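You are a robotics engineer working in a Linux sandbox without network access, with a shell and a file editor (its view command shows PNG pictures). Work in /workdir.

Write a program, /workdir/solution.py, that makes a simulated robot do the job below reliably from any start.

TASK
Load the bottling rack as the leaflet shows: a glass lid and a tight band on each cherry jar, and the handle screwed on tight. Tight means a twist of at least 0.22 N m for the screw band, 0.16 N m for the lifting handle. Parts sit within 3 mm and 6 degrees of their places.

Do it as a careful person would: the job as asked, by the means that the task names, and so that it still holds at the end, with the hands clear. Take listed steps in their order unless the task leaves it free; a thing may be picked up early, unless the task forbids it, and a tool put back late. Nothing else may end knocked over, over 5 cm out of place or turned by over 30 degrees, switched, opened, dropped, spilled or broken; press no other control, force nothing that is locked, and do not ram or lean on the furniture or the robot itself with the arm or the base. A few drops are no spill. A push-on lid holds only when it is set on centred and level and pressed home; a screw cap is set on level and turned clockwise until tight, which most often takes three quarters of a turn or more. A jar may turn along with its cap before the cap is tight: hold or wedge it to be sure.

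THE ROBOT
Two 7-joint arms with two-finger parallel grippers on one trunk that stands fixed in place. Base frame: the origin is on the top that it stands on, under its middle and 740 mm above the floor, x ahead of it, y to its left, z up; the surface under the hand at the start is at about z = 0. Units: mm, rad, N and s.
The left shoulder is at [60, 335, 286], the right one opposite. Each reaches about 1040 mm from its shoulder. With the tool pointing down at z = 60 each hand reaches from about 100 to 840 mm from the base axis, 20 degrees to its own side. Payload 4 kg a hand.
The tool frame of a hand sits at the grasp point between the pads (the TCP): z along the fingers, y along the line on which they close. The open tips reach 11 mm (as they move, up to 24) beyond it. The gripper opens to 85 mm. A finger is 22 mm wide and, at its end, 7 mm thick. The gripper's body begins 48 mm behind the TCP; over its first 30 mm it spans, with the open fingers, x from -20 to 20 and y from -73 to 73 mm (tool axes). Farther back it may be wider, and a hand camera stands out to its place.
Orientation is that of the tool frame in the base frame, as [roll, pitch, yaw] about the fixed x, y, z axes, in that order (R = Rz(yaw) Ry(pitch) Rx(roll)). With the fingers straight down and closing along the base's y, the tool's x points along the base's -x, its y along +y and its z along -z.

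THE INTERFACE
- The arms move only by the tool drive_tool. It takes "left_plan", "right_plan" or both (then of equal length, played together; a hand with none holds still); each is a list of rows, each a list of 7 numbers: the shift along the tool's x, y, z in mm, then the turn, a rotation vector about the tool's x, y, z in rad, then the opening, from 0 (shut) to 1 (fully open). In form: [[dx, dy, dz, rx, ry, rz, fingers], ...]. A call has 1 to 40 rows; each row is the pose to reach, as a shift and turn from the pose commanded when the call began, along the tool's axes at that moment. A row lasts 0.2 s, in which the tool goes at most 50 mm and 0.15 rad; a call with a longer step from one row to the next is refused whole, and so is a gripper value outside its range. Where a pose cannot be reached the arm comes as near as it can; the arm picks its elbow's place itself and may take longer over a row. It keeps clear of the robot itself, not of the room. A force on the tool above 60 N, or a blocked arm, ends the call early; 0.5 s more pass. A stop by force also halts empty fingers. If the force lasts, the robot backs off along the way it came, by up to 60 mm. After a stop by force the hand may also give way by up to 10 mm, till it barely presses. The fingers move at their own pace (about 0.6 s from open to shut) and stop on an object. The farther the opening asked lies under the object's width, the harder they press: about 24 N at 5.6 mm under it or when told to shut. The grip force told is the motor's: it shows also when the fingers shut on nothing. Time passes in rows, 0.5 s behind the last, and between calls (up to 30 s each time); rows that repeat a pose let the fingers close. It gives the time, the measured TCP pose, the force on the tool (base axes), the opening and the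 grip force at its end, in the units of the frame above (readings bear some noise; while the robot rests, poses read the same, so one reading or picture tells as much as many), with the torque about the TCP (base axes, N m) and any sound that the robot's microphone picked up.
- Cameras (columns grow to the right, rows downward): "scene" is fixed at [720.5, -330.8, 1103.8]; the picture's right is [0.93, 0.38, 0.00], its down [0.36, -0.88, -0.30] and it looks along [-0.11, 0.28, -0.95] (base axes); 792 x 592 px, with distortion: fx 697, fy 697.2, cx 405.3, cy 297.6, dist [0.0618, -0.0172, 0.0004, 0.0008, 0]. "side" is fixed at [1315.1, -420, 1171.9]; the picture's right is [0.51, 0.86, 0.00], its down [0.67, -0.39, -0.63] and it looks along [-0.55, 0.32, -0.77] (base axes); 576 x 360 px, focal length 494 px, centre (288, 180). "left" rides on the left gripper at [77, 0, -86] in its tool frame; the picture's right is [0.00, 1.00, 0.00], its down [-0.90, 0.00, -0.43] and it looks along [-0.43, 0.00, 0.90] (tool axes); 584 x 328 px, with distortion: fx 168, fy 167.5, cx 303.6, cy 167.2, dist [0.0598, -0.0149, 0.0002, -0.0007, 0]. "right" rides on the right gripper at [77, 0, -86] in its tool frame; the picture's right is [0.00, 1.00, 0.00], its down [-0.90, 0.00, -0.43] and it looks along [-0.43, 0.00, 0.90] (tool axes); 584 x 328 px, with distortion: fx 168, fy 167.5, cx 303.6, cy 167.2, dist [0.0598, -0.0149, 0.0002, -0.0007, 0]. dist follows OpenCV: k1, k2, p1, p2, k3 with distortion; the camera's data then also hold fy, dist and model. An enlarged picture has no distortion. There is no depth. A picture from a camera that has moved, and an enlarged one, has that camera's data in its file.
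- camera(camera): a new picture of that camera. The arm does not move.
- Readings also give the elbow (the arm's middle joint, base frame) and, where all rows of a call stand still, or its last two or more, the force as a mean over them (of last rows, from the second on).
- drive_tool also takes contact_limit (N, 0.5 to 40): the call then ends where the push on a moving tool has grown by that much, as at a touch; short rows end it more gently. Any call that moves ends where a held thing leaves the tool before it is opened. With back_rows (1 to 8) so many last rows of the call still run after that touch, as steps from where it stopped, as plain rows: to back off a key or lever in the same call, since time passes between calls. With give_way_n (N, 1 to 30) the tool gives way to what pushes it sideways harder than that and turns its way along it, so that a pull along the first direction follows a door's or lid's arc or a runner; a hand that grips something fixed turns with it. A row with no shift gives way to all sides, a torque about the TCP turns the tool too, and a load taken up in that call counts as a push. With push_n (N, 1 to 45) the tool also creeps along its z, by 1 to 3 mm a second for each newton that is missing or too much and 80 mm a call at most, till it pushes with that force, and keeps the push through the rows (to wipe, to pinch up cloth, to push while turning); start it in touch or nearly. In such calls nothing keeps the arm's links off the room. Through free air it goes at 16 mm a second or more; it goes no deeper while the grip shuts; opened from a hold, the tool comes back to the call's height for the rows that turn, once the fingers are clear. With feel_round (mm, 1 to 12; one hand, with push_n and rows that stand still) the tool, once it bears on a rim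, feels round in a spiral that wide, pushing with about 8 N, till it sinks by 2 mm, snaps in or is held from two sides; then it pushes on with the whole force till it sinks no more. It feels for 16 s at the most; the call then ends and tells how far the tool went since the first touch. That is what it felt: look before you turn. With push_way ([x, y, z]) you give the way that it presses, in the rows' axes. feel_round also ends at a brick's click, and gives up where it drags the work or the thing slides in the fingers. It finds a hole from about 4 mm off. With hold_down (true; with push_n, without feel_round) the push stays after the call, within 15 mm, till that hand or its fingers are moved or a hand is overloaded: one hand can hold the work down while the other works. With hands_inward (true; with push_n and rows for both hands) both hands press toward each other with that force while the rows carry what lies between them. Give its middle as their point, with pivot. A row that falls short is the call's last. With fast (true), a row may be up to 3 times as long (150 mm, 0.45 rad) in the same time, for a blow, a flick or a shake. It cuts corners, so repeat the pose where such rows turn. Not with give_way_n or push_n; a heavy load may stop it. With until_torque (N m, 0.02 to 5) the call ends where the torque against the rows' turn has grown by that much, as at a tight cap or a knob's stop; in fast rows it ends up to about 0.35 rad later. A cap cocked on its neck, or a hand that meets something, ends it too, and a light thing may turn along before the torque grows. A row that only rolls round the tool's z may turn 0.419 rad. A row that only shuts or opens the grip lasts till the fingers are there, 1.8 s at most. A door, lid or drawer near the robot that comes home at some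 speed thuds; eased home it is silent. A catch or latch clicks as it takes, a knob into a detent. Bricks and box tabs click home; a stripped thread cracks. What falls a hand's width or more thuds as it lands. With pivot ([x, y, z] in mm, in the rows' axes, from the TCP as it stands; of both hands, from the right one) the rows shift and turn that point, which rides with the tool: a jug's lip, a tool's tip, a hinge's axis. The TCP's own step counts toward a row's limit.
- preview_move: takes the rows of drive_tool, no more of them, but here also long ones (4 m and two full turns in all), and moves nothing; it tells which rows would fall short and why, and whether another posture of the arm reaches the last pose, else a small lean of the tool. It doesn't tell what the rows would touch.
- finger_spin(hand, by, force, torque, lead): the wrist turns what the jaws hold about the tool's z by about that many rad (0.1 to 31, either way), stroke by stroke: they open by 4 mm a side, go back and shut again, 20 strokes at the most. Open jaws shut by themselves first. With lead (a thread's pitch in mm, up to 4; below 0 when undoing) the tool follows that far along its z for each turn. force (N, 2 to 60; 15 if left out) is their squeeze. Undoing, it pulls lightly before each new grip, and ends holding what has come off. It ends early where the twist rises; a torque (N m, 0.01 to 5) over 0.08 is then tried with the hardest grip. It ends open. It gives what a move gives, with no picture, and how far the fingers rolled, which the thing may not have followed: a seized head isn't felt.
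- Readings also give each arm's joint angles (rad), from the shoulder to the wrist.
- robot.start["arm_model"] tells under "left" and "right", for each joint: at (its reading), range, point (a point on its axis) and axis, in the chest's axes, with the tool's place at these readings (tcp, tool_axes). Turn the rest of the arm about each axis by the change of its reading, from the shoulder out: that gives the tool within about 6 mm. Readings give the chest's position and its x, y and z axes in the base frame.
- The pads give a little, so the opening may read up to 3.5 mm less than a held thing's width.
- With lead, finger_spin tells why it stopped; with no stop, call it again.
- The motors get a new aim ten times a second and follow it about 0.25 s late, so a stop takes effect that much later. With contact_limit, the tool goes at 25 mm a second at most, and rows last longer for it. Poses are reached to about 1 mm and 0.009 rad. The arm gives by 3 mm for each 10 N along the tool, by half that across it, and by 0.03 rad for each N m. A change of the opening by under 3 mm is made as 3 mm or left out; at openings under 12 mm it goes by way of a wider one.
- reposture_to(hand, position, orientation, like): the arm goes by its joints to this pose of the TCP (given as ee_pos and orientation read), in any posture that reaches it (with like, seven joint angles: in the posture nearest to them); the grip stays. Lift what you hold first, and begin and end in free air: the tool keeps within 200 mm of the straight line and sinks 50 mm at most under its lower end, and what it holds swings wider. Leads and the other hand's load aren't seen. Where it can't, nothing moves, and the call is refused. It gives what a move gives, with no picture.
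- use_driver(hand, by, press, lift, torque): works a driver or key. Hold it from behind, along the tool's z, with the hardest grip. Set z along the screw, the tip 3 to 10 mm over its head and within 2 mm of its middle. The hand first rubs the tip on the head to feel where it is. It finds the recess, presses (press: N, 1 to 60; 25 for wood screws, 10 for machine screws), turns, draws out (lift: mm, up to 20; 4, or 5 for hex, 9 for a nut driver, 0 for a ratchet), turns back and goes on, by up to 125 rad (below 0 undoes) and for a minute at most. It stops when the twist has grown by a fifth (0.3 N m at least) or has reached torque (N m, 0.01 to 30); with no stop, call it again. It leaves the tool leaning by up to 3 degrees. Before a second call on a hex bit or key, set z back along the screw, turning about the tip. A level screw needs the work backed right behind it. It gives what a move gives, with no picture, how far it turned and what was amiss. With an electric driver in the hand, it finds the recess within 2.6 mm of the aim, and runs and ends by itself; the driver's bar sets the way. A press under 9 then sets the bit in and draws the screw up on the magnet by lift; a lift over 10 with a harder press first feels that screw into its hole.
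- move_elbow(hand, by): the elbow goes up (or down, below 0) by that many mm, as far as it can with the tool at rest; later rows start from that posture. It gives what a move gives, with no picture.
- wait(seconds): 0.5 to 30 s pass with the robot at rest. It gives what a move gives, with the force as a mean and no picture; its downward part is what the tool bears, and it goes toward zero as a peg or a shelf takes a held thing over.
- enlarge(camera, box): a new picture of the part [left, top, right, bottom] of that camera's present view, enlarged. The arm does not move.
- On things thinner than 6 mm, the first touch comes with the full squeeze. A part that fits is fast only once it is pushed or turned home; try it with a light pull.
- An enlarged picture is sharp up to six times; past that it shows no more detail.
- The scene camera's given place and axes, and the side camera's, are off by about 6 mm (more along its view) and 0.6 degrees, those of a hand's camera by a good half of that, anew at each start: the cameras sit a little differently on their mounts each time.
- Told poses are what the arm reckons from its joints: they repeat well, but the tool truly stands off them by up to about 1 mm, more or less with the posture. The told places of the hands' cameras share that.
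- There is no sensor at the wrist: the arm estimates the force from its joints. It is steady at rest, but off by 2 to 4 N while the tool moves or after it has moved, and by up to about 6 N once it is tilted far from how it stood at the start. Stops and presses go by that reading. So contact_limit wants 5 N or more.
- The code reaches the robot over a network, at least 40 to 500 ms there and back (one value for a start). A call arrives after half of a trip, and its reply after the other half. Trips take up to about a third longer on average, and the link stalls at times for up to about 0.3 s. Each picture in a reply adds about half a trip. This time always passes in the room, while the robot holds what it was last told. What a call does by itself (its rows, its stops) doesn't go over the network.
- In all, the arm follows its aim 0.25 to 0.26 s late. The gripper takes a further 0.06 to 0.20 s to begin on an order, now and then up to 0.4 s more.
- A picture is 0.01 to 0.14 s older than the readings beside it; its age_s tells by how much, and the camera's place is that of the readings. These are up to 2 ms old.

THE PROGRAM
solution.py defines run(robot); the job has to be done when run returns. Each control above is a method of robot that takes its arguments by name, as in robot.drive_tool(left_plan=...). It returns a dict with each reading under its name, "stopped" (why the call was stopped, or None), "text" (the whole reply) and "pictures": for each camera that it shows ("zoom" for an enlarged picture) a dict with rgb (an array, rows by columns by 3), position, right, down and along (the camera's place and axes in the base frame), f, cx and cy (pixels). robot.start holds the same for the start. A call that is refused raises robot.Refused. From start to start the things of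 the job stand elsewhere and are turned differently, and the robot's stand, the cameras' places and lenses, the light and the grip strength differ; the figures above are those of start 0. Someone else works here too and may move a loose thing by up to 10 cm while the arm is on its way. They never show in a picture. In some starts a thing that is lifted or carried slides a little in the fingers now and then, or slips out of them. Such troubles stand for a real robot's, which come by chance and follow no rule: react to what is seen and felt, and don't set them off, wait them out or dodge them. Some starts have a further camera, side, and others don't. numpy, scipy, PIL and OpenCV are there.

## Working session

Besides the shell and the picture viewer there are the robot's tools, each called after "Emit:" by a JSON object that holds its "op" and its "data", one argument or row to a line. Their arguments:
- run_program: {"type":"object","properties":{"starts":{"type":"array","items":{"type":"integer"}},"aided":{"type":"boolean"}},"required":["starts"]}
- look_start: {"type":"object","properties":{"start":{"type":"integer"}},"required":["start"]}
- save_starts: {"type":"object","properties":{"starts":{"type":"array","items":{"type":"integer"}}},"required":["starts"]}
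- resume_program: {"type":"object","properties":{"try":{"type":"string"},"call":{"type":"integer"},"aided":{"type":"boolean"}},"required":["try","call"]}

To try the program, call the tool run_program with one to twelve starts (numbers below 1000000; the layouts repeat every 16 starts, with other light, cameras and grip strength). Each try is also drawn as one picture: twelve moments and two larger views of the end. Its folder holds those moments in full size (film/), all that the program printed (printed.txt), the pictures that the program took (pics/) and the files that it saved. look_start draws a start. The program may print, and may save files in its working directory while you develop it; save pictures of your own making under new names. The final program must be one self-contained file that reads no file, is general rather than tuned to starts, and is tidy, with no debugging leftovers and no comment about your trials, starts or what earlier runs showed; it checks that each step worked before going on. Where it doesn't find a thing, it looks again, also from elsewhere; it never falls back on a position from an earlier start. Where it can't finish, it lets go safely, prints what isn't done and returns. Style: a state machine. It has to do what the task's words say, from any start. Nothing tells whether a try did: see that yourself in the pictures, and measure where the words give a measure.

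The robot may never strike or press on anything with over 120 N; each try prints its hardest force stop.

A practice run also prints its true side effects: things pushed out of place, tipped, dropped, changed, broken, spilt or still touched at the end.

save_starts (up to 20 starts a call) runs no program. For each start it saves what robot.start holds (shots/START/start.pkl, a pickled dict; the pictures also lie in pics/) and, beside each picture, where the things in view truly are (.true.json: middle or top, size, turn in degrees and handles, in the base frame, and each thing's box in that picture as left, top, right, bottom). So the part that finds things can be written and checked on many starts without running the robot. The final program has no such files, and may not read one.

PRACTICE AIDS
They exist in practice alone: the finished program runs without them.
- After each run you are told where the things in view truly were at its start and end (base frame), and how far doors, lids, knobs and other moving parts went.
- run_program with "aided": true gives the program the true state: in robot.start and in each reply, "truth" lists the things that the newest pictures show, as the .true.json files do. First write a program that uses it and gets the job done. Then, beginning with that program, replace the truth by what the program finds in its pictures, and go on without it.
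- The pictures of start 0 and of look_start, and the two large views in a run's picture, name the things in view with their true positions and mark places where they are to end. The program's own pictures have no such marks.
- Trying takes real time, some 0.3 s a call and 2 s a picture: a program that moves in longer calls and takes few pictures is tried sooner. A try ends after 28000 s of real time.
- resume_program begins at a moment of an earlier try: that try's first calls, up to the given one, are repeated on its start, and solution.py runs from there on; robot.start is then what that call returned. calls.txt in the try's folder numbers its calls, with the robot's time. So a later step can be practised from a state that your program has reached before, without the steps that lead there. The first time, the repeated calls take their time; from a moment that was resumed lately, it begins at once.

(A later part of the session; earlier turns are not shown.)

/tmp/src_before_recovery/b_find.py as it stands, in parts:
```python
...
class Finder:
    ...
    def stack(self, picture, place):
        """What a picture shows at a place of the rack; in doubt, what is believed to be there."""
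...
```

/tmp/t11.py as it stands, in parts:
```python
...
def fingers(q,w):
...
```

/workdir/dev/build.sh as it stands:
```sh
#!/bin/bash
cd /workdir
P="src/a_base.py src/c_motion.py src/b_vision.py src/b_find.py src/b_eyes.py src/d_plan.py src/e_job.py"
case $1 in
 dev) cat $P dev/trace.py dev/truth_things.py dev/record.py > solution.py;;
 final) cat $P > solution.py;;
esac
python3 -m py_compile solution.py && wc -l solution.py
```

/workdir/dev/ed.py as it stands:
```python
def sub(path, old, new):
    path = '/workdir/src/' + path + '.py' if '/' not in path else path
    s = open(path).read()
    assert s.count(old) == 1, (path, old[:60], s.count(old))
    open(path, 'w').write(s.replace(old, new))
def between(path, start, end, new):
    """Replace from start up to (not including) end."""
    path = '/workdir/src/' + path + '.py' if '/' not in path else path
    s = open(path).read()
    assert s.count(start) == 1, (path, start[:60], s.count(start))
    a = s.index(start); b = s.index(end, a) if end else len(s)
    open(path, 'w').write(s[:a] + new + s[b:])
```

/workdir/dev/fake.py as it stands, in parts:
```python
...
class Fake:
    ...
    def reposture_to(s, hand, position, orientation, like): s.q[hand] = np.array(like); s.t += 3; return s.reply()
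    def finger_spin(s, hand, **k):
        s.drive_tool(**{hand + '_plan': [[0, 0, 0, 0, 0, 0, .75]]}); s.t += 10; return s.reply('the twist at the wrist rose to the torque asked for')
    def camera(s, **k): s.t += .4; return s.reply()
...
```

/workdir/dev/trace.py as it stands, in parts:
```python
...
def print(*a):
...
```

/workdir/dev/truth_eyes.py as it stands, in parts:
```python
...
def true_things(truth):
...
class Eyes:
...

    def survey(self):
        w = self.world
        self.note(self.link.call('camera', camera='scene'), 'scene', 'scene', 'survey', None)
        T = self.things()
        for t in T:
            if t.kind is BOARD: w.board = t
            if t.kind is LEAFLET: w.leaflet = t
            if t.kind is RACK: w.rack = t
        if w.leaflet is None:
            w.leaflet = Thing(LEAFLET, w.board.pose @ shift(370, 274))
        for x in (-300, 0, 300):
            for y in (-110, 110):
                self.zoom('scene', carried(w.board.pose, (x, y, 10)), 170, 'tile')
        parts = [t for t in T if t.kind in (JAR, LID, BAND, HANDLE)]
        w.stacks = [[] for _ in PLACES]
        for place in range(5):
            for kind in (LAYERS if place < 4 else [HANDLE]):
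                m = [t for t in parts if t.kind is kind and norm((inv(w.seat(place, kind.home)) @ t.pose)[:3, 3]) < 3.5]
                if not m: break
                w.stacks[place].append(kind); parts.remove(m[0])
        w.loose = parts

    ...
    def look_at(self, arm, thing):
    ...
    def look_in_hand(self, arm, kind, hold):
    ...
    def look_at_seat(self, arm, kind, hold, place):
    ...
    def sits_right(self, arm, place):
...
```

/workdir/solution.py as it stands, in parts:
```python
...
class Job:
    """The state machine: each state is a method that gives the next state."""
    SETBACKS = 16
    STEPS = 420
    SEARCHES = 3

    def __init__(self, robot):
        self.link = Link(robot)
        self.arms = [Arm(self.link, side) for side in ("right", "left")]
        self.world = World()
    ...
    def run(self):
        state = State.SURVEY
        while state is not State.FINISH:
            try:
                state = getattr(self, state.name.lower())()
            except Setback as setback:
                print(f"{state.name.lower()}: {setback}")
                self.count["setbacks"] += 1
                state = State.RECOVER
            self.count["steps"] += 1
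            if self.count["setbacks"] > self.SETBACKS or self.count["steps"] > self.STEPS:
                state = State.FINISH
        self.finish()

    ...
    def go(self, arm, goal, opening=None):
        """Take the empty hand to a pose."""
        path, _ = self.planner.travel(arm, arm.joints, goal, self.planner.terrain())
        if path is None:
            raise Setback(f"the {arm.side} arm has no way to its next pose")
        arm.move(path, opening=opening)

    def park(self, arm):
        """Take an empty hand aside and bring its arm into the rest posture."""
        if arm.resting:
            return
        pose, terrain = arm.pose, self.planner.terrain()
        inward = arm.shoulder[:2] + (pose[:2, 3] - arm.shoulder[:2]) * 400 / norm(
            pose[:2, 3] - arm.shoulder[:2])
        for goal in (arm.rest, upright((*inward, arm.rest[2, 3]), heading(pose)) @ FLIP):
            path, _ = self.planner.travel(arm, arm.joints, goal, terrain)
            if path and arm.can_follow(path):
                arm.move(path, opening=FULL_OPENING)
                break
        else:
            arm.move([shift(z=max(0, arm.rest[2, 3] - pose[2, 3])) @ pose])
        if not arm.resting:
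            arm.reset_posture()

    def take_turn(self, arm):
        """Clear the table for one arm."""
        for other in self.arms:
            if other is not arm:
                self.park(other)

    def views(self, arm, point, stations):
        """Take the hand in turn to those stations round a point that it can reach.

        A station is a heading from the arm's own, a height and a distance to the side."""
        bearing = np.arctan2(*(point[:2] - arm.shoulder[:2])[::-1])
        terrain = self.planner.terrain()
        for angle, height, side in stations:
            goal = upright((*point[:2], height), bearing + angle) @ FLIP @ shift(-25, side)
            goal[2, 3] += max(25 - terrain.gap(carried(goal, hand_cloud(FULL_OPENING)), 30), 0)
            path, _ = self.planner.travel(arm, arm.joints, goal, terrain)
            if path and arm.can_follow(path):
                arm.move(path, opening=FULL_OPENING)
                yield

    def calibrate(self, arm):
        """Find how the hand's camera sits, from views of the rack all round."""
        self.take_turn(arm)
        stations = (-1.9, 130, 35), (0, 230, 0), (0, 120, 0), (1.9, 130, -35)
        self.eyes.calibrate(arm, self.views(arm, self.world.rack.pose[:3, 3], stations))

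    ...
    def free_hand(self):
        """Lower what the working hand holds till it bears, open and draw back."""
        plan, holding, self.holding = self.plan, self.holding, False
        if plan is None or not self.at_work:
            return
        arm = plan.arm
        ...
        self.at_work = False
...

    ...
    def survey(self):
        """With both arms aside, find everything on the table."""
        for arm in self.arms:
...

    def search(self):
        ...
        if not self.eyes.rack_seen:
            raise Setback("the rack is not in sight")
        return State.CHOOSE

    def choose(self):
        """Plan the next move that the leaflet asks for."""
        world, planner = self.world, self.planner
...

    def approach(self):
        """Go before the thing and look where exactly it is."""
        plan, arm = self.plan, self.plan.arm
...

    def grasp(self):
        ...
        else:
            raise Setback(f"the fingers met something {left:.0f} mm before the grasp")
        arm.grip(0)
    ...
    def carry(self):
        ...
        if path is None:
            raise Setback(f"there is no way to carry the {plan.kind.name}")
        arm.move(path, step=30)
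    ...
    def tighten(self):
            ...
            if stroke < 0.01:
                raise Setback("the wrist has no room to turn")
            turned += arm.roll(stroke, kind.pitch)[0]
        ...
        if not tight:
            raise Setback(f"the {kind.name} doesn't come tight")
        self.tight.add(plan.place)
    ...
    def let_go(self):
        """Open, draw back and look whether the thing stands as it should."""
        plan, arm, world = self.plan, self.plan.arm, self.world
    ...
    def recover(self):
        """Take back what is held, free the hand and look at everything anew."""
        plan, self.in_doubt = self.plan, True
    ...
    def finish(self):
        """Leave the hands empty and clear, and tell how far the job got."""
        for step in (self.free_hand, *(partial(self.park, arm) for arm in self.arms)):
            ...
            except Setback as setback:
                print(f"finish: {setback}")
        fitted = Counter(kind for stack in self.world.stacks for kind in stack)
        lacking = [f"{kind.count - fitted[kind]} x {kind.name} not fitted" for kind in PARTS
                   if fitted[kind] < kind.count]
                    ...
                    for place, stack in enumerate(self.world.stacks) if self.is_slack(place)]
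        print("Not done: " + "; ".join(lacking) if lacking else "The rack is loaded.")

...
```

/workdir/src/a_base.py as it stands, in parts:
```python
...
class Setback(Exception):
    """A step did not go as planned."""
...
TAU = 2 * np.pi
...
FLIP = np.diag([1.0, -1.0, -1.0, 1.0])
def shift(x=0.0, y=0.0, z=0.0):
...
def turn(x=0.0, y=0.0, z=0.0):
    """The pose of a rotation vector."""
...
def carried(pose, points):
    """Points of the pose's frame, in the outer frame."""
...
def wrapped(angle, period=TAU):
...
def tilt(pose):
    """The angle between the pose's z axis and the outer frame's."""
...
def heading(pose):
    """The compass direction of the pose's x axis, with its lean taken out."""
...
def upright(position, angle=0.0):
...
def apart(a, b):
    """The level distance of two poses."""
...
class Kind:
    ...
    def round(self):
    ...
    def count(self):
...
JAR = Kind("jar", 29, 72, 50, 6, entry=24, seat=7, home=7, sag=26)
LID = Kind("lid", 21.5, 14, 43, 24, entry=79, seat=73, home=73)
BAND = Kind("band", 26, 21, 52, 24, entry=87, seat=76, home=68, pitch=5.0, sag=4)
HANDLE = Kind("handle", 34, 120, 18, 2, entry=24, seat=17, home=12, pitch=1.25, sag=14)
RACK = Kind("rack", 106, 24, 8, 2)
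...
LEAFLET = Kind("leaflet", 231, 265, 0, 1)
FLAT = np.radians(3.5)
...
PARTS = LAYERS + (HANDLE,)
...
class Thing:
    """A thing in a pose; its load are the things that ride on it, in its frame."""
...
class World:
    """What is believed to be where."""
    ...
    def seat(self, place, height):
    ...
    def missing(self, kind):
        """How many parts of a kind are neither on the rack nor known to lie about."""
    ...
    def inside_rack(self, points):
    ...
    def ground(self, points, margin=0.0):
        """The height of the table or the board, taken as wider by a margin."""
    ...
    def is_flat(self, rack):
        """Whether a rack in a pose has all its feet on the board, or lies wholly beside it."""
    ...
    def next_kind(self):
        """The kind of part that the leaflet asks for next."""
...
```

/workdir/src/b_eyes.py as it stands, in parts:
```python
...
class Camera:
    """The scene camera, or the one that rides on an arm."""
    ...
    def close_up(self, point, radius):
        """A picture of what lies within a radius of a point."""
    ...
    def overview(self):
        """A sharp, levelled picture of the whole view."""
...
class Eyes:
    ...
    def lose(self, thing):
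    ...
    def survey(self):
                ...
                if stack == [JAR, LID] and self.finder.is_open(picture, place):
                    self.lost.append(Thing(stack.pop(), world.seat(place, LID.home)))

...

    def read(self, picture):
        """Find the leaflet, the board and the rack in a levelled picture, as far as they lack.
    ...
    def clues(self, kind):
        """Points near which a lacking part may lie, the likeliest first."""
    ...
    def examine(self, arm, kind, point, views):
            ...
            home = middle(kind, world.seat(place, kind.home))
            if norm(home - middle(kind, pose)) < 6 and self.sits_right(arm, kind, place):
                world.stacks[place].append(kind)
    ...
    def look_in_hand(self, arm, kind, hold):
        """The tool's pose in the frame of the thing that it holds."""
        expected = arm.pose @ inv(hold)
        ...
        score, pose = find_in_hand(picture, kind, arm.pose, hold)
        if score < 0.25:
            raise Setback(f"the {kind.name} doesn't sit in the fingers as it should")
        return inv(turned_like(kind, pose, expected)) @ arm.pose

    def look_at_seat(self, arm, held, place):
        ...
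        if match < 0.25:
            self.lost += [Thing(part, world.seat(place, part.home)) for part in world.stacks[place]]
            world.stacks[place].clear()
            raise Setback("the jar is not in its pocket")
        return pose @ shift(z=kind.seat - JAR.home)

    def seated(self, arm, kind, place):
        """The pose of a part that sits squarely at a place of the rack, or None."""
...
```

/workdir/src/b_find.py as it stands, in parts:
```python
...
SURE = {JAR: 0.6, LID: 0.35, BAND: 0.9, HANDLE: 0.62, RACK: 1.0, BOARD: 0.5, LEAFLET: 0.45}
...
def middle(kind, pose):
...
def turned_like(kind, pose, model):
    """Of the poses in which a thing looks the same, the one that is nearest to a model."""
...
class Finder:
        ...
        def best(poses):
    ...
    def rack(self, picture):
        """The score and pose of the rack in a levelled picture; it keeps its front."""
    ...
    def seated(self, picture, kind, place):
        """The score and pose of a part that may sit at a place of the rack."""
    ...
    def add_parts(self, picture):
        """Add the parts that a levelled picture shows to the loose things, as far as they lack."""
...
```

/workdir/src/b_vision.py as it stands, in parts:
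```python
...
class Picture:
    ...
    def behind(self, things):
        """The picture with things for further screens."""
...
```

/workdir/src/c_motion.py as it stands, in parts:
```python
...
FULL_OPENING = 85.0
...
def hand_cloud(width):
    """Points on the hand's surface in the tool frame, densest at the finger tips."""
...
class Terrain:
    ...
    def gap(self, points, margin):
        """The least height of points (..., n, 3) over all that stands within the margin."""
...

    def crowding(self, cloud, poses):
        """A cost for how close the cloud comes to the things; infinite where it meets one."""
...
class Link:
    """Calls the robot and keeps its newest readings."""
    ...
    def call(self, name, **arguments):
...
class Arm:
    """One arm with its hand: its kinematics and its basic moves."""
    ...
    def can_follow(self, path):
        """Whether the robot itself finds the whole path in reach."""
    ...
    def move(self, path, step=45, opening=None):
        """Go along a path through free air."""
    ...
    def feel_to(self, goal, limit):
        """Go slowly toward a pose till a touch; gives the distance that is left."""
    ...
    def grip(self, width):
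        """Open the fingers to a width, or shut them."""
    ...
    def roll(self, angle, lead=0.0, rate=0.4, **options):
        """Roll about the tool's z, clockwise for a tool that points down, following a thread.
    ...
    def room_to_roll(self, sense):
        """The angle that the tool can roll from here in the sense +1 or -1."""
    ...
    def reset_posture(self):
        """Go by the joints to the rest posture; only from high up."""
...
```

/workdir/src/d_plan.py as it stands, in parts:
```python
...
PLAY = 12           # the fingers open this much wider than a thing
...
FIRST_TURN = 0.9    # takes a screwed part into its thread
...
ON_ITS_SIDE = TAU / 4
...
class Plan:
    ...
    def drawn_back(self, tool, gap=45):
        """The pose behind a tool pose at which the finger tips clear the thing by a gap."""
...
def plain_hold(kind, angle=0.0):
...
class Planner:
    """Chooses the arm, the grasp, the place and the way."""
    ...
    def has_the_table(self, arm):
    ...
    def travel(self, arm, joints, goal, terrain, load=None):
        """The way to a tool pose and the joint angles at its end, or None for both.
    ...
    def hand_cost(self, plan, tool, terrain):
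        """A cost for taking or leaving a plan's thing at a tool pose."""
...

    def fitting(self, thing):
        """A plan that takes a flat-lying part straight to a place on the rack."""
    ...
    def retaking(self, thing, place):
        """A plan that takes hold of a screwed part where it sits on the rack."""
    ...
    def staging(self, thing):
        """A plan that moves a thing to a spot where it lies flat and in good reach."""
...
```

```bash
cd /workdir; cat > src/e_job.py <<'EOF'


# ------------------------------------------------------------------------------- the job

class State(Enum):
    SURVEY = auto()
    SEARCH = auto()
    CHOOSE = auto()
    APPROACH = auto()
    GRASP = auto()
    CARRY = auto()
    SET_ASIDE = auto()
    SET_IN = auto()
    SCREW = auto()
    RETAKE = auto()
    TIGHTEN = auto()
    LET_GO = auto()
    RECOVER = auto()
    FINISH = auto()


class Job:
    """The state machine: each state is a method that gives the next state."""
    LIMITS = {"steps": 450, "setbacks": 24, "dead ends": 3, "retakes": 3}

    def __init__(self, robot):
        self.link = Link(robot)
        self.arms = [Arm(self.link, side) for side in ("right", "left")]
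        self.world = World()
        self.planner = Planner(self.world, self.arms)
        self.eyes = Eyes(self.link, self.arms, self.world)
        self.plan = None
        self.at_work = False    # the hand is down at a thing
        self.holding = False    # and carries it
        self.in_doubt = False   # things may have moved since the last survey
        self.slack = None       # the place of a band or handle that is set on but not yet tight
        self.count = Counter()

    def run(self):
        state = State.SURVEY
        while state is not State.FINISH:
            try:
                state = getattr(self, state.name.lower())()
            except Setback as setback:
                print(f"{state.name.lower()}: {setback}")
                self.count["setbacks"] += 1
                state = State.RECOVER
            self.count["steps"] += 1
            if any(self.count[name] > limit for name, limit in self.LIMITS.items()):
                state = State.FINISH
        self.finish()

    # Moves of an empty hand.

    def go(self, arm, goal, opening=None):
        """Take the empty hand to a pose."""
        path, _ = self.planner.travel(arm, arm.joints, goal, self.planner.terrain())
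        if path is None:
            raise Setback(f"the {arm.side} arm has no way to its next pose")
        arm.move(path, opening=opening)

    def park(self, arm):
        """Take an empty hand aside and bring its arm into the rest posture."""
        if arm.resting:
            return
        pose, terrain = arm.pose, self.planner.terrain()
        inward = arm.shoulder[:2] + (pose[:2, 3] - arm.shoulder[:2]) * 400 / norm(
            pose[:2, 3] - arm.shoulder[:2])
        for goal in (arm.rest, upright((*inward, arm.rest[2, 3]), heading(pose)) @ FLIP):
            path, _ = self.planner.travel(arm, arm.joints, goal, terrain)
            if path and arm.can_follow(path):
                arm.move(path, opening=FULL_OPENING)
                break
        else:
            arm.move([shift(z=max(0, arm.rest[2, 3] - pose[2, 3])) @ pose])
        if not arm.resting:
            arm.reset_posture()

    def take_turn(self, arm):
        """Clear the table for one arm."""
        for other in self.arms:
            if other is not arm or arm.cramped:
                self.park(other)

    def views(self, arm, point, stations):
        """Take the hand in turn to those stations round a point that it can reach.

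        A station is a heading from the arm's own, a height and a level offset in tool axes."""
        bearing = np.arctan2(*(point[:2] - arm.shoulder[:2])[::-1])
        terrain = self.planner.terrain()
        for angle, height, *offset in stations:
            goal = upright((*point[:2], height), bearing + angle) @ FLIP @ shift(*offset)
            goal[2, 3] += max(25 - terrain.gap(carried(goal, hand_cloud(FULL_OPENING)), 30), 0)
            path, _ = self.planner.travel(arm, arm.joints, goal, terrain)
            if path and arm.can_follow(path):
                arm.move(path, opening=FULL_OPENING)
                yield

    def calibrate(self, arm):
        """Find how the hand's camera sits, from views of the rack all round."""
        stations = (-1.9, 130, -25, 35), (0, 230, -25), (0, 120, -25), (1.9, 130, -25, -35)
        self.eyes.calibrate(arm, self.views(arm, self.world.rack.pose[:3, 3], stations))

    def examine(self, kind, point):
        """Look closely for a part near a point, with the arm that gets there best."""
        height = max(point[2], self.planner.terrain().height(point, 30)) + kind.height + 45
        over = shift(*point[:2], height) @ FLIP
        arm = min(self.arms, key=lambda arm: arm.strain(over) + arm.resting)
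        if arm.strain(over) == np.inf:
            return
        self.take_turn(arm)
        if not self.eyes.cameras[arm].calibrated:
            self.calibrate(arm)
        stations = (-1.1, height), (1.1, height), (0, height), (0, height + 70, -30)
        self.eyes.examine(arm, kind, point, self.views(arm, point, stations))

    # Moves of the working hand.

    def grips(self):
        """Whether the fingers stand as wide as they should on the thing."""
        plan, width = self.plan, self.plan.arm.width
        return width > 4 and abs(width - plan.width + 0.5) < (9 if plan.place is None else 3.5)

    def check_hold(self):
        if not self.grips():
            raise Setback(f"the {self.plan.kind.name} is not in the fingers as it was taken")

    def close_in(self):
        """Feel forward to the grasp and shut the fingers."""
        plan, arm = self.plan, self.plan.arm
        for _ in range(2):
            left = arm.feel_to(plan.grasp, 9)
            if left < 2:
                arm.grip(0)
                return self.check_hold()
        raise Setback(f"the fingers met something {left:.0f} mm before the grasp")

    def lower(self, beyond):
        """Lower the held thing till it bears; gives how high it then stands over its goal."""
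        plan = self.plan
        for limit in (8, 8, 12):
            proud = plan.arm.feel_to(shift(z=-beyond) @ plan.release, limit) - beyond
            if proud < 2:
                break
        return proud

    def aim(self):
        """Look how the part sits in the hand and where its seat is, and hover over that."""
        plan, arm, kind = self.plan, self.plan.arm, self.plan.kind
        for _ in range(3):
            hold = self.eyes.look_in_hand(arm, kind, plan.hold)
            if hold is None:
                raise Setback(f"the {kind.name} doesn't sit in the fingers as it should")
            held = Thing(kind, arm.pose @ inv(hold))
            plan.hold = hold
            plan.goal = turned_like(kind, self.eyes.look_at_seat(arm, held, plan.place), held.pose)
            error = inv(arm.pose) @ plan.hover
            arm.move([plan.hover], step=15)
            self.check_hold()
            if norm(error[:3, 3]) < 5 and tilt(error) < 0.06:
                return

    def regrip(self, depth):
        """Open, roll back as far as the wrist goes and take the part again, so far down."""
        plan, arm, kind = self.plan, self.plan.arm, self.plan.kind
        arm.grip(FULL_OPENING if kind is HANDLE else plan.width + PLAY)
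        centred = plan.goal @ shift(z=-depth) @ plain_hold(kind, heading(inv(plan.goal) @ arm.pose))
        arm.move([centred])
        back = arm.room_to_roll(-1)
        if kind is HANDLE:
            back -= back % np.pi
        if back:
            arm.roll(-back)
        arm.move([centred @ turn(z=-back)])
        arm.grip(0)
        self.check_hold()

    def twist_band(self):
        """Turn a band on with the wrist's own strokes; gives whether it came tight."""
        arm = self.plan.arm
        for _ in range(3):
            reply = self.link.call("finger_spin", hand=arm.side, by=5.0, force=30, torque=0.33,
                                   lead=1.5)
            arm.opening = min(arm.width / FULL_OPENING, 1.0)
            if "rose to the torque" in (reply["stopped"] or ""):
                return True
        return False

    def twist_handle(self):
        """Turn the handle on slowly up to its stop; gives whether it came tight."""
        arm = self.plan.arm
        for _ in range(20):
            if arm.room_to_roll(1) < 1.2:
                self.regrip(HANDLE.seat - HANDLE.home)
            idle = arm.twist
            _, stopped = arm.roll(min(arm.room_to_roll(1) - 0.3, 2), HANDLE.pitch, rate=0.07,
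                                  until_torque=0.4)
            for _ in range(5 if stopped else 0):
                if arm.twist - idle > 0.5 and arm.twist > 0.45:
                    return True
                arm.roll(0.03)
        return False

    def free_hand(self):
        """Lower what the working hand holds till it bears, open and draw back."""
        plan, holding, self.holding = self.plan, self.holding, False
        if not self.at_work:
            return
        arm = plan.arm
        if holding and arm.width > 4:
            arm.feel_to(shift(z=-130) @ arm.pose, 8)
        if arm.width < plan.width + PLAY - 2:
            arm.grip(plan.width + PLAY)
        self.at_work = False
        arm.move([plan.drawn_back(arm.pose)], step=25)

    # The states.

    def survey(self):
        """With both arms aside, find everything on the table."""
        for arm in self.arms:
            if self.world.rack is None and arm.pose[2, 3] < arm.rest[2, 3] - 40:
                arm.move([shift(z=arm.rest[2, 3] - arm.pose[2, 3]) @ arm.pose])
            self.park(arm)
        self.eyes.survey()
        self.in_doubt = False
        return State.CHOOSE if self.eyes.sees_all else State.SEARCH

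    def search(self):
        """Look for what lacks with the hands: where it is likely, then all over the table."""
        eyes, world = self.eyes, self.world
        for kind in PARTS if eyes.rack_seen and self.count["setbacks"] else ():
            for point in eyes.clues(kind) if world.missing(kind) else ():
                if world.missing(kind):
                    self.examine(kind, point)
        for arm in self.arms:
            if arm.resting and not eyes.sees_all:
                eyes.search(arm)
        for arm, distance in itertools.product(self.arms, (300, 600)):
            if not eyes.sees_all:
                self.take_turn(arm)
                for _ in self.views(arm, np.array([distance, arm.shoulder[1] / 3, 0]), [(0, 330)]):
                    eyes.search(arm)
        if not eyes.rack_seen:
            self.count["dead ends"] += 1
            raise Setback("the rack is not in sight")
        eyes.end_search()
        return State.CHOOSE

    def choose(self):
        """Plan the next move that the leaflet asks for."""
        world, planner, kind = self.world, self.planner, self.world.next_kind()
        self.plan = None
        if self.in_doubt:
            return State.SURVEY
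        if self.slack is not None:
            return State.RETAKE
        if kind is None:
            return State.FINISH
        for arm in self.arms:
            if arm.cramped:
                self.park(arm)
        if not any(world.stacks) and not world.is_flat(world.rack.pose):
            self.plan = planner.staging(world.rack)
        for thing in planner.candidates(kind):
            self.plan = self.plan or planner.fitting(thing) or planner.staging(thing)
        if self.plan:
            return State.APPROACH
        self.count["dead ends"] += 1
        for thing in planner.candidates(kind):
            self.eyes.lose(thing)
        raise Setback(f"no {kind.name} is in sight and in reach")

    def approach(self):
        """Go before the thing and look where exactly it is."""
        plan, arm, planner = self.plan, self.plan.arm, self.planner
        if not planner.has_the_table(arm):
            self.take_turn(arm)
            return State.CHOOSE
        if not self.eyes.cameras[arm].calibrated:
            self.calibrate(arm)
            return State.CHOOSE
        self.go(arm, plan.drawn_back(plan.grasp), opening=plan.width + PLAY)
        planned, was_flat = plan.grasp, tilt(plan.thing.pose) <= FLAT
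        self.eyes.look_at(arm, plan.thing, 16)
        change = inv(planned) @ plan.grasp
        if (norm(change[:3, 3]) > 20 or tilt(change) > 0.2
                or was_flat != (tilt(plan.thing.pose) <= FLAT)
                or planner.hand_cost(plan, plan.grasp, planner.terrain(plan.thing)) == np.inf):
            return State.CHOOSE
        return State.GRASP

    def grasp(self):
        """Go close, look once more and take the thing."""
        plan, arm = self.plan, self.plan.arm
        self.at_work = True
        arm.move([plan.drawn_back(plan.grasp, 8)], step=25)
        planned = plan.grasp
        self.eyes.look_at(arm, plan.thing, 4)
        if tilt(inv(planned) @ plan.grasp) > 0.3:
            raise Setback(f"the {plan.kind.name} doesn't lie as it seemed to")
        self.close_in()
        self.holding = True
        return State.CARRY

    def carry(self):
        """Lift the thing and take it over its goal."""
        plan, arm = self.plan, self.plan.arm
        path = self.planner.carry(plan, arm.joints, self.planner.terrain(plan.thing))
        if path is None:
            raise Setback(f"there is no way to carry the {plan.kind.name}")
        for leg in (path[:1], path[1:]):
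            arm.move(leg, step=30)
            self.check_hold()
        return State.SET_ASIDE if plan.place is None else State.SET_IN

    def set_aside(self):
        """Lower the thing on its free spot."""
        plan, arm, planner = self.plan, self.plan.arm, self.planner
        hold = None if plan.kind is RACK else self.eyes.look_in_hand(arm, plan.kind, plan.hold)
        if hold is not None:
            seen = replace(plan, hold=hold)
            if planner.hand_cost(seen, seen.release, planner.terrain(plan.thing)) < np.inf:
                plan.hold = hold
                arm.move([plan.arrival], step=15)
        self.lower(4 + plan.kind.sag)
        return State.LET_GO

    def set_in(self):
        """Lower the part into its seat, and make sure by feel that it went in."""
        plan, arm, kind = self.plan, self.plan.arm, self.plan.kind
        for _ in range(3):
            self.aim()
            proud = self.lower(5)
            self.check_hold()
            if abs(proud) < 2.5:
                self.holding = False
                self.world.loose.remove(plan.thing)
                self.world.stacks[plan.place].append(kind)
                return State.SCREW if kind.pitch else State.LET_GO
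            print(f"the {kind.name} stands {proud:+.0f} mm from its seat")
            arm.move([plan.hover], step=15)
        raise Setback(f"the {kind.name} doesn't go into its seat")

    def screw(self):
        """Turn a band or the handle clockwise down its thread, stroke by stroke."""
        plan, arm, kind = self.plan, self.plan.arm, self.plan.kind
        self.slack, hold = plan.place, inv(plan.goal) @ arm.pose
        arm.move([plan.goal @ shift(z=-kind.pitch * angle / TAU) @ turn(z=-angle) @ hold
                  for angle in np.linspace(0, FIRST_TURN, 8)[1:]])
        turned, free_run = FIRST_TURN, (kind.seat - kind.home) / kind.pitch * TAU - 0.7
        while turned < free_run:
            self.regrip(kind.pitch * turned / TAU)
            stroke = min(arm.room_to_roll(1), free_run - turned + 0.01)
            if stroke < 0.01:
                raise Setback("the wrist has no room to turn")
            turned += arm.roll(stroke, kind.pitch)[0]
        return State.TIGHTEN

    def retake(self):
        """Take hold again of a band or the handle that has not come tight."""
        world, place = self.world, self.slack
        kind = world.stacks[place][-1]
        thing = Thing(kind, world.seat(place, (kind.seat + kind.home) / 2))
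        self.count["retakes"] += 1
        for _ in range(2):
            plan = self.plan = self.planner.retaking(thing, place)
            if plan is None:
                raise Setback(f"the {kind.name} can't be reached again")
            self.take_turn(plan.arm)
            self.go(plan.arm, plan.drawn_back(plan.grasp), opening=plan.width + PLAY)
            seen = self.eyes.seated(plan.arm, kind, place, play=10)
            if seen is None:
                self.slack = None
                self.eyes.lose_top(place)
                raise Setback(f"the {kind.name} is not on its thread")
            thing.pose = thing.pose @ turn(z=heading(turned_like(kind, seen, thing.pose))
                                           - heading(thing.pose))
        plan.goal, self.at_work = world.seat(place, kind.seat), True
        plan.arm.move([plan.drawn_back(plan.grasp, 8)], step=25)
        self.close_in()
        return State.TIGHTEN

    def tighten(self):
        """Turn on till the twist has risen well over what counts as tight."""
        kind = self.plan.kind
        if not (self.twist_band() if kind is BAND else self.twist_handle()):
            raise Setback(f"the {kind.name} doesn't come tight")
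        self.slack = None
        return State.LET_GO

    def let_go(self):
        """Open, draw back and look whether the thing stands as it should."""
        plan, arm, kind = self.plan, self.plan.arm, self.plan.kind
        pose = plan.thing.pose = arm.pose @ inv(plan.hold)
        self.holding = False
        self.free_hand()
        if plan.place is None:
            if tilt(plan.goal) < ON_ITS_SIDE - 0.1:
                point = middle(kind, pose)
                plan.thing.pose = upright((*point[:2], self.world.ground(point)), heading(pose))
            self.eyes.look_at(arm, plan.thing, 24)
            if kind is RACK:
                self.calibrate(arm)
        elif self.eyes.seated(arm, kind, plan.place) is None:
            if not kind.pitch:
                self.eyes.lose_top(plan.place)
                raise Setback(f"the {kind.name} doesn't sit in its place")
            print(f"the {kind.name} at place {plan.place + 1} is tight, but may sit askew")
        return State.CHOOSE

    def recover(self):
        """Take back what is held, free the hand and look at everything anew."""
        plan, self.in_doubt = self.plan, True
        if plan is None:
            return State.SURVEY
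        if self.holding and plan.arm.width > 4 and plan.place is not None:
            if not self.grips():
                plan.hold = shift(z=plan.kind.sag) @ plan.hold
            plan.goal, plan.place = plan.thing.pose, None
            return State.CARRY
        if self.at_work:
            self.planner.failed.append(plan.grasp)
        if self.holding:
            point = middle(plan.kind, plan.arm.pose @ inv(plan.hold))
            level = self.planner.terrain(plan.thing).height(point, 0)
            plan.thing.pose = upright((*point[:2], level), heading(plan.thing.pose))
        self.eyes.lose(plan.thing)
        self.free_hand()
        self.plan = None
        return State.SURVEY

    def finish(self):
        """Leave the hands empty and clear, and tell how far the job got."""
        for step in (self.free_hand, *(partial(self.park, arm) for arm in self.arms)):
            try:
                step()
            except Setback as setback:
                print(f"finish: {setback}")
        fitted = Counter(kind for stack in self.world.stacks for kind in stack)
        lacking = [f"{kind.count - fitted[kind]} x {kind.name} not fitted" for kind in PARTS
                   if fitted[kind] < kind.count]
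        if self.slack is not None:
            lacking.append(f"the {self.world.stacks[self.slack][-1].name} is not tight")
        print("Not done: " + "; ".join(lacking) if lacking else "The rack is loaded.")


def run(robot):
    Job(robot).run()
EOF
python3 - <<'EOF'
exec(open('/workdir/dev/ed.py').read())
sub('c_motion', '''    def crowding(self, cloud, poses):''', '''    def height(self, point, margin):
        """The height of the tallest thing within the margin of a point."""
        return point[2] - self.gap(point[None], margin)

    def crowding(self, cloud, poses):''')
sub('d_plan', '''    def fitting(self, thing):''', '''    def candidates(self, kind):
        """The loose parts of a kind: first what has fallen on the rack, then the handiest."""
        world, busy = self.world, [arm for arm in self.arms if not arm.resting]

        def effort(thing):
            strain = sum(min(2, arm.strain(thing.pose @ plain_hold(kind))) for arm in busy)
            return (world.inside_rack(thing.pose[:3, 3]) < 0,
                    apart(thing.pose, world.rack.pose) + 100 * strain)

        return sorted((thing for thing in world.loose if thing.kind is kind), key=effort)

    def fitting(self, thing):''')
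sub('b_eyes', '''    def survey(self):''', '''    def lose_top(self, place):
        kind = self.world.stacks[place].pop()
        self.lost.append(Thing(kind, self.world.seat(place, kind.home)))

    def survey(self):''')
sub('b_eyes', '''                    self.lost.append(Thing(stack.pop(), world.seat(place, LID.home)))''', '''                    self.lose_top(place)''')
sub('b_eyes', '''    def read(self, picture):''', '''    def end_search(self):
        """Take the scene camera's word for what still lacks, and forget the losses made good."""
        world = self.world
        if self.lost:
            self.finder.add_parts(self.overview.behind([world.leaflet] if world.leaflet else []))
        self.lost = [thing for thing in self.lost if world.missing(thing.kind)]

    def read(self, picture):''')
sub('b_eyes', '''            if norm(home - middle(kind, pose)) < 6 and self.sits_right(arm, kind, place):''',
'''            if norm(home - middle(kind, pose)) < 6 and self.seated(arm, kind, place) is not None:''')
sub('b_eyes', '''        """The tool's pose in the frame of the thing that it holds."""''', '''        """The tool's pose in the frame of the thing that it holds, or None."""''')
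sub('b_eyes', '''        if score < 0.25:
            raise Setback(f"the {kind.name} doesn't sit in the fingers as it should")
        return inv(turned_like(kind, pose, expected)) @ arm.pose''', '''        return inv(turned_like(kind, pose, expected)) @ arm.pose if score > 0.25 else None''')
sub('b_eyes', '''            self.lost += [Thing(part, world.seat(place, part.home)) for part in world.stacks[place]]
            world.stacks[place].clear()
''', '''            while world.stacks[place]:
                self.lose_top(place)
''')
between('b_eyes', '''    def seated(self, arm, kind, place):''', None, '''    def seated(self, arm, kind, place, play=3.5):
        """The pose of a part that sits squarely at a place of the rack, or None."""
        home = self.world.seat(place, kind.home)
        picture = self.cameras[arm].close_up(middle(kind, home), 75)
        score, pose = self.finder.seated(picture, kind, place)
        error = inv(home) @ pose
        sits = score > SURE[kind] + 0.1 and norm(error[:3, 3]) < play and tilt(error) < 0.1
        return pose if sits else None
''')
EOF
cat > dev/record.py <<'EOF'

# ---- development only: records pictures and compares what is found with the truth
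import pickle
_REC = []; _CTX = {}
def _truth(link):
    try: return true_things(link.readings['truth']) if 'truth' in link.readings else None
    except Exception: return None
def _err(link, kind, pose):
    T = _truth(link); T = [t for t in T or [] if t.kind is kind]
    if not T or pose is None: return ''
    t = min(T, key=lambda t: norm(middle(kind, t.pose) - middle(kind, pose)))
    h = 0 if kind.round or tilt(t.pose) > .7 else np.degrees(wrapped(heading(pose) - heading(t.pose), TAU / max(kind.sides, 2)))
    return 'err %s tilt %.0f/%.0f yaw %.1f' % ((middle(kind, pose) - middle(kind, t.pose)).round(1), np.degrees(tilt(pose)), np.degrees(tilt(t.pose)), h)
_enl = Camera.enlarged
def _enlarged(self, centre, share):
    p = _enl(self, centre, share); w = _CTX['eyes'].world; d = self.link.readings['pictures']['zoom']
    _REC.append(dict(_CTX['meta'], cam=self.name, t=self.link.readings['t'], truth=self.link.readings.get('truth'), pic={k: v for k, v in d.items() if k != 'rgb'}, tool=self.carrier,
                     width=self.arm.width if self.arm else None, mount=self.mount.pose, screens=p.screens, stacks=[[k.name for k in s] for s in w.stacks],
                     joints={a.side: a.joints for a in self.arms}, world=[(t.kind.name, t.pose.copy()) for t in [w.board, w.leaflet, w.rack] + w.loose if t]))
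    pickle.dump(_REC, open('record.pkl', 'wb')); return p
Camera.enlarged = _enlarged
_SC = []; _PO = []
def _scored(owner, name):
    f = getattr(owner, name) if owner else globals()[name]
    def g(*a, **k):
        r = f(*a, **k); _SC.append('%.2f' % r[0]); _PO[:] = [r[1]]; return r
    setattr(owner, name, g) if owner else globals().__setitem__(name, g)
_scored(Finder, 'near'); _scored(Finder, 'seated'); _scored(Finder, 'anyhow'); _scored(None, 'find_in_hand'); _scored(None, 'fitted')
def _watched(name, tag, meta, report):
    f = getattr(Eyes, name)
    def g(self, *a, **k):
        _CTX.update(eyes=self, meta=dict(meta(self, *a), tag=tag)); _SC.clear(); _PO[:] = [None]; n = len(_REC)
        try: r = f(self, *a, **k)
        except Setback: print('    ~', tag, '#%d' % n, 'FAILED', _SC[-2:]); raise
        print('    ~', tag, '#%d' % n, report(self, self.scene.link, r, *a)); return r
    setattr(Eyes, name, g)
def _world(e, L, r, *a):
    w = e.world; T = _truth(L); s = 'stacks %s loose %s' % ([len(x) for x in w.stacks], ' '.join(t.kind.name[0] + ('%.0f' % np.degrees(tilt(t.pose)) if tilt(t.pose) > FLAT else '') for t in w.loose))
    if w.rack: s += ' rack %s %.0f' % (w.rack.pose[:3, 3].round(1), np.degrees(heading(w.rack.pose)))
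    if w.board: s += ' board %s' % w.board.pose[:2, 3].round(1)
    return s + (' NO LEAFLET' if not w.leaflet else '')
_watched('survey', 'survey', lambda e: {}, _world)
_watched('search', 'search', lambda e, arm: {}, _world)
_watched('end_search', 'end', lambda e: {}, _world)
_watched('examine', 'examine', lambda e, arm, kind, point, v: dict(kind=kind.name, centre=point), lambda e, L, r, arm, kind, point, v: '%s at %s: %s %s missing %d' % (kind.name, point.round(), _SC[-1:], _err(L, kind, _PO[0]), e.world.missing(kind)))
_watched('calibrate', 'calib', lambda e, arm, v: {}, lambda e, L, r, arm, v: _err(L, RACK, e.world.rack.pose) + ' ' + _world(e, L, r))
_watched('look_at', 'look', lambda e, arm, t, reach: dict(kind=t.kind.name, guess=t.pose.copy(), reach=reach), lambda e, L, r, arm, t, reach: '%s %s moved %.1f tilt %.0f %s' % (t.kind.name, _SC[-1], norm(t.pose[:3, 3] - _CTX['meta']['guess'][:3, 3]), np.degrees(tilt(t.pose)), _err(L, t.kind, t.pose)))
_watched('look_in_hand', 'held', lambda e, arm, k, hold: dict(kind=k.name, guess=arm.pose @ inv(hold)), lambda e, L, r, arm, k, hold: '%s FAILED' % _SC[-1] if r is None else '%s slid %s %.0f %s' % (_SC[-1], ((arm.pose @ inv(r) - arm.pose @ inv(hold))[:3, 3]).round(1), np.degrees(tilt(r @ inv(hold))), _err(L, k, arm.pose @ inv(r))))
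_watched('look_at_seat', 'seat', lambda e, arm, held, place: dict(kind=held.kind.name, place=place, guess=held.pose), lambda e, L, r, arm, held, place: '%s jar %s %s' % (_SC, (inv(e.world.seat(place, 0)) @ r)[:2, 3].round(1), _err(L, JAR, r @ shift(z=JAR.home - held.kind.seat)) if held.kind.round else _err(L, RACK, e.world.rack.pose)))
_watched('seated', 'placed', lambda e, arm, kind, place: dict(kind=kind.name, place=place), lambda e, L, r, arm, kind, place: '%s %s %s' % (r is not None, _SC[-1], _err(L, kind, _PO[0])))
_lower = Job.lower
def _lowered(self, beyond):
    r = _lower(self, beyond); print('    ~ proud %.1f' % r); return r
Job.lower = _lowered
EOF
dev/build.sh dev; cat dev/fake.py; cat dev/fk.sh; grep -n "tip\|hold_on" dev/truth_eyes.py | head
```

```text
2553 solution.py
"""Kinematic stand-in for the robot, to test the logic.  usage: fake.py LAYOUT..."""
import sys, os, json, pickle, types, numpy as np
def load(parts):
    m = types.ModuleType('sol'); sys.modules['sol'] = m
    exec(compile(''.join(open('/workdir/' + p).read() for p in parts), 'sol', 'exec'), m.__dict__); return m
class Refused(Exception): pass
class Fake:
    Refused = Refused
    def __init__(s, m, n, shuffle=None):
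        s.m = m; st = pickle.load(open(f'/workdir/shots/{n}/start.pkl', 'rb')); th = {}
        for c in ['scene', 'side', 'left', 'right']:
            for t in json.load(open(f'/workdir/shots/{n}/pics/000_{c}.true.json'))['things']: th[(t['name'], tuple(t['centre']))] = t
        s.things = m.true_things(list(th.values()))
        if not any(t.kind is m.LEAFLET for t in s.things): s.things.append(m.Thing(m.LEAFLET, m.true_things.board @ m.shift(370, 274)))
        s.start = st; s.t = 0; L = m.Link(s); s.arm = {h: m.Arm(L, h) for h in ('left', 'right')}
        s.q = {h: a.joints for h, a in s.arm.items()}; s.w = {h: 85. for h in s.arm}; s.held = {h: None for h in s.arm}; s.tw = 0
        s.start.update({k: v for k, v in s.reply().items() if k != 'pictures'})
    def reply(s, stopped=None, text=''):
        m = s.m; r = dict(stopped=stopped, text=text, t=s.t, pictures={}); N = {v: k for k, v in m.NAMES.items()}
        for h, a in s.arm.items():
            T = a.forward(s.q[h])[0]
            r.update({h + '_ee_pos': T[:3, 3], h + '_orientation': m.Rotation.from_matrix(T[:3, :3]).as_euler('xyz'), h + '_joint angles': s.q[h], h + '_grip_width': s.w[h], h + '_wrist_force': [0, 0, 0], h + '_ft_torque': [0, 0, s.tw]})
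        r['truth'] = [dict(name=N[t.kind], pose=t.pose, centre=m.carried(t.pose, (0, 0, t.kind.height / 2)), yaw=np.degrees(m.heading(t.pose)), tilt=0) for t in s.things]
        return r
    def ik(s, a, q, G):
        m = s.m
        for _ in range(30):
            T, A, P = a.forward(q); e = np.r_[(G[:3, 3] - T[:3, 3]) / 1000, .3 * m.rotation_vector(G[:3, :3] @ T[:3, :3].T)]
            if np.linalg.norm(e) < 5e-5: break
            J = np.r_[np.cross(A, T[:3, 3] - P).T / 1000, .3 * A.T]
            q = np.clip(q + J.T @ np.linalg.solve(J @ J.T + 1e-4 * np.eye(6), e), a.limits[:, 0], a.limits[:, 1])
        return q
    def floor(s, t):
        m = s.m; rack = [x for x in s.things if x.kind is m.RACK][0]; p = t.pose[:3, 3]
        if t is not rack and any(m.apart(rack.pose @ m.shift(*P, 0), t.pose) < 4 for P in m.PLACES): return rack.pose[2, 3] + t.kind.seat
        return m.World(board=[x for x in s.things if x.kind is m.BOARD][0]).ground(p)
    def drive_tool(s, left_plan=None, right_plan=None, contact_limit=None, until_torque=None):
        m = s.m; h = 'left' if left_plan else 'right'; rows = left_plan or right_plan; a = s.arm[h]; B = a.forward(s.q[h])[0]; prev = np.eye(4); s.t += .8
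        assert 1 <= len(rows) <= 40
        for r in rows:
            M = m.shift(*r[:3]) @ m.turn(*r[3:6]); d = np.linalg.inv(prev) @ M; prev = M; rv = m.rotation_vector(d)
            assert np.linalg.norm(d[:3, 3]) <= 50 and np.linalg.norm(rv) <= (.419 if np.abs(rv[:2]).max() < 1e-6 else .15), (d, rv)
            s.t += .2; s.q[h] = s.ik(a, s.q[h], B @ M); T = a.forward(s.q[h])[0]
            if r[6] == 0 and not s.held[h]:
                c = [t for t in s.things if t.kind.width and np.linalg.norm(m.carried(t.pose, (0, 0, t.kind.tip)) - m.carried(T, (0, 0, m.finger_reach(t.kind.width)))) < 10]
                c.sort(key=lambda t: -t.kind.width if t.kind is not m.JAR else 0)
                s.w[h] = c[0].kind.width if c else 0
                if c: s.held[h] = (c[0], np.linalg.inv(T) @ c[0].pose)
            elif r[6] > 0:
                s.w[h] = r[6] * 85; s.tw = 0
                if s.held[h]:
                    t = s.held[h][0]; z = s.floor(t)
                    t.pose = m.upright((*t.pose[:2, 3], z - (t.kind.seat - t.kind.home if z > 12 else 0)), m.heading(t.pose)); s.held[h] = None
            if s.held[h]:
                t, H = s.held[h]; t.pose = T @ H
                if contact_limit and m.carried(t.pose, m.thing_cloud(t.kind))[:, 2].min() < s.floor(t) + 1: return s.reply('the force on the tool changed by as much as was asked')
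                if until_torque and r[5] > .6: s.tw = .8; return s.reply('the torque grew by the amount asked')
            # collision audit
            skip = s.held[h][0] if s.held[h] else None
            near = [t for t in s.things if t is not skip and not (t.kind.width and np.linalg.norm(m.carried(np.linalg.inv(T) @ t.pose, (0, 0, t.kind.tip))[:2]) < 12)]
            if s.audit and m.Terrain(near).gap(m.carried(T, m.hand_cloud(int(s.w[h]))), 0) < 0: m.print('  !! COLLISION', h, T[:3, 3].round())
        return s.reply()
    audit = True
    def preview_move(s, **k): s.t += .3; return dict(text='every row is in reach', stopped=None)
    def reposture_to(s, hand, position, orientation, like): s.q[hand] = np.array(like); s.t += 3; return s.reply()
    def finger_spin(s, hand, **k):
        s.drive_tool(**{hand + '_plan': [[0, 0, 0, 0, 0, 0, .75]]}); s.t += 10; return s.reply('the twist at the wrist rose to the torque asked for')
    def camera(s, **k): s.t += .4; return s.reply()
    enlarge = wait = camera
if __name__ == '__main__':
    for n in sys.argv[1:]:
        os.makedirs(f'/tmp/fake/{n}', exist_ok=True); os.chdir(f'/tmp/fake/{n}')
        m = load(['src/a_base.py', 'dev/truth_eyes.py', 'src/c_motion.py', 'src/d_plan.py', 'src/e_job.py', 'dev/trace.py'])
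        f = Fake(m, n); m.run(f); L = open('log.txt').read()
        print('layout', n, 't %.0f' % f.t, 'moves', L.count('] approach'), 'recover', L.count('] recover'), 'collisions', L.count('!!'), 'staged', L.count('-> None'))
#!/bin/bash
cd /workdir; echo "$@" | tr ' ' '\n' | OMP_NUM_THREADS=1 xargs -P2 -n1 python3 dev/fake.py 2>&1 | paste - - | sort -k1.1,1.0 | cut -c1-200
```

Emit:
{"op": "run_program", "data": {
  "starts": [33,44],
  "aided": true
}}

```text
start 33: the program ran to its end; ended at 774 s after 457 calls; force stops 0; side effects: none; picture: runs/019_start33/film.png
truly, at the start (base frame, mm): bottling rack middle [430.0, -44.0, 22.0], turned 0.0 degrees; cherry jar middle [147.0, 97.0, 46.0], turned -3.0 degrees; glass seal lid middle [486.0, 144.0, 7.0], turned 38.0 degrees; cherry jar middle [296.0, 97.0, 46.0], turned -167.0 degrees; glass seal lid middle [580.0, -119.0, 17.0], turned 0.0 degrees; cherry jar middle [130.0, -84.0, 46.0], turned 0.0 degrees; glass seal lid middle [686.0, 65.0, 17.0], turned 45.0 degrees; cherry jar middle [240.0, -84.0, 46.0], turned 0.0 degrees; glass seal lid middle [681.0, -13.0, 17.0], turned -145.0 degrees; screw band middle [668.0, -119.0, 21.0], turned 0.0 degrees; screw band middle [796.0, 49.0, 21.0], turned -167.0 degrees; screw band middle [820.0, -44.0, 16.0], turned 27.0 degrees; screw band middle [824.0, -172.0, 15.0], turned 44.0 degrees; lifting handle middle [580.0, 71.0, 70.0], turned 0.0 degrees; bottling board middle [430.0, -24.0, 11.0], turned 0.0 degrees
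truly, at the end (base frame, mm): bottling rack middle [430.0, -44.0, 22.0], turned 0.0 degrees; cherry jar middle [387.0, -86.0, 53.0], turned 0.0 degrees; glass seal lid middle [387.0, -86.0, 90.0], turned 60.0 degrees; cherry jar middle [473.0, -87.0, 53.0], turned -178.0 degrees; glass seal lid middle [387.0, -1.0, 90.0], turned 4.0 degrees; cherry jar middle [387.0, -1.0, 53.0], turned 0.0 degrees; glass seal lid middle [473.0, -1.0, 90.0], turned 71.0 degrees; cherry jar middle [473.0, -1.0, 53.0], turned 0.0 degrees; glass seal lid middle [472.0, -87.0, 90.0], turned -158.0 degrees; screw band middle [387.0, -1.0, 88.0], turned 164.0 degrees; screw band middle [387.0, -86.0, 88.0], turned 12.0 degrees; screw band middle [473.0, -1.0, 88.0], turned -164.0 degrees; screw band middle [473.0, -87.0, 88.0], turned -161.0 degrees; lifting handle middle [430.0, -44.0, 82.0], turned 0.0 degrees
The rack is loaded.

start 44: the program ran to its end; ended at 890 s after 475 calls; force stops 0; side effects: none; picture: runs/019_start44/film.png
truly, at the start (base frame, mm): bottling rack middle [430.0, -44.0, 22.0], turned 0.0 degrees; cherry jar middle [195.0, 118.0, 46.0], turned -19.0 degrees; glass seal lid middle [321.0, 78.0, 17.0], turned 27.0 degrees; cherry jar middle [401.0, 88.0, 46.0], turned 152.0 degrees; glass seal lid middle [488.0, -206.0, 7.0], turned -162.0 degrees; cherry jar middle [130.0, -84.0, 46.0], turned 0.0 degrees; glass seal lid middle [688.0, 36.0, 17.0], turned 4.0 degrees; cherry jar middle [240.0, -84.0, 46.0], turned 0.0 degrees; glass seal lid middle [668.0, -24.0, 17.0], turned 0.0 degrees; screw band middle [668.0, -119.0, 21.0], turned 0.0 degrees; screw band middle [816.0, 100.0, 17.0], turned -126.0 degrees; screw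 band middle [757.0, 1.0, 21.0], turned 90.0 degrees; screw band middle [756.0, -119.0, 21.0], turned 0.0 degrees; lifting handle middle [580.0, 71.0, 70.0], turned 0.0 degrees; bottling board middle [430.0, -24.0, 11.0], turned 0.0 degrees
truly, at the end (base frame, mm): bottling rack middle [430.0, -44.0, 22.0], turned 0.0 degrees; cherry jar middle [473.0, -87.0, 53.0], turned 0.0 degrees; glass seal lid middle [473.0, -86.0, 90.0], turned 38.0 degrees; cherry jar middle [386.0, -86.0, 53.0], turned 120.0 degrees; glass seal lid middle [387.0, -1.0, 90.0], turned -148.0 degrees; cherry jar middle [386.0, -1.0, 53.0], turned -1.0 degrees; glass seal lid middle [386.0, -86.0, 90.0], turned -1.0 degrees; cherry jar middle [473.0, -1.0, 53.0], turned 1.0 degrees; glass seal lid middle [472.0, 0.0, 90.0], turned 2.0 degrees; screw band middle [386.0, -1.0, 88.0], turned 175.0 degrees; screw band middle [473.0, -87.0, 88.0], turned 30.0 degrees; screw band middle [386.0, -86.0, 88.0], turned -82.0 degrees; screw band middle [473.0, -1.0, 88.0], turned -157.0 degrees; lifting handle middle [430.0, -44.0, 82.0], turned 0.0 degrees
The rack is loaded.
```

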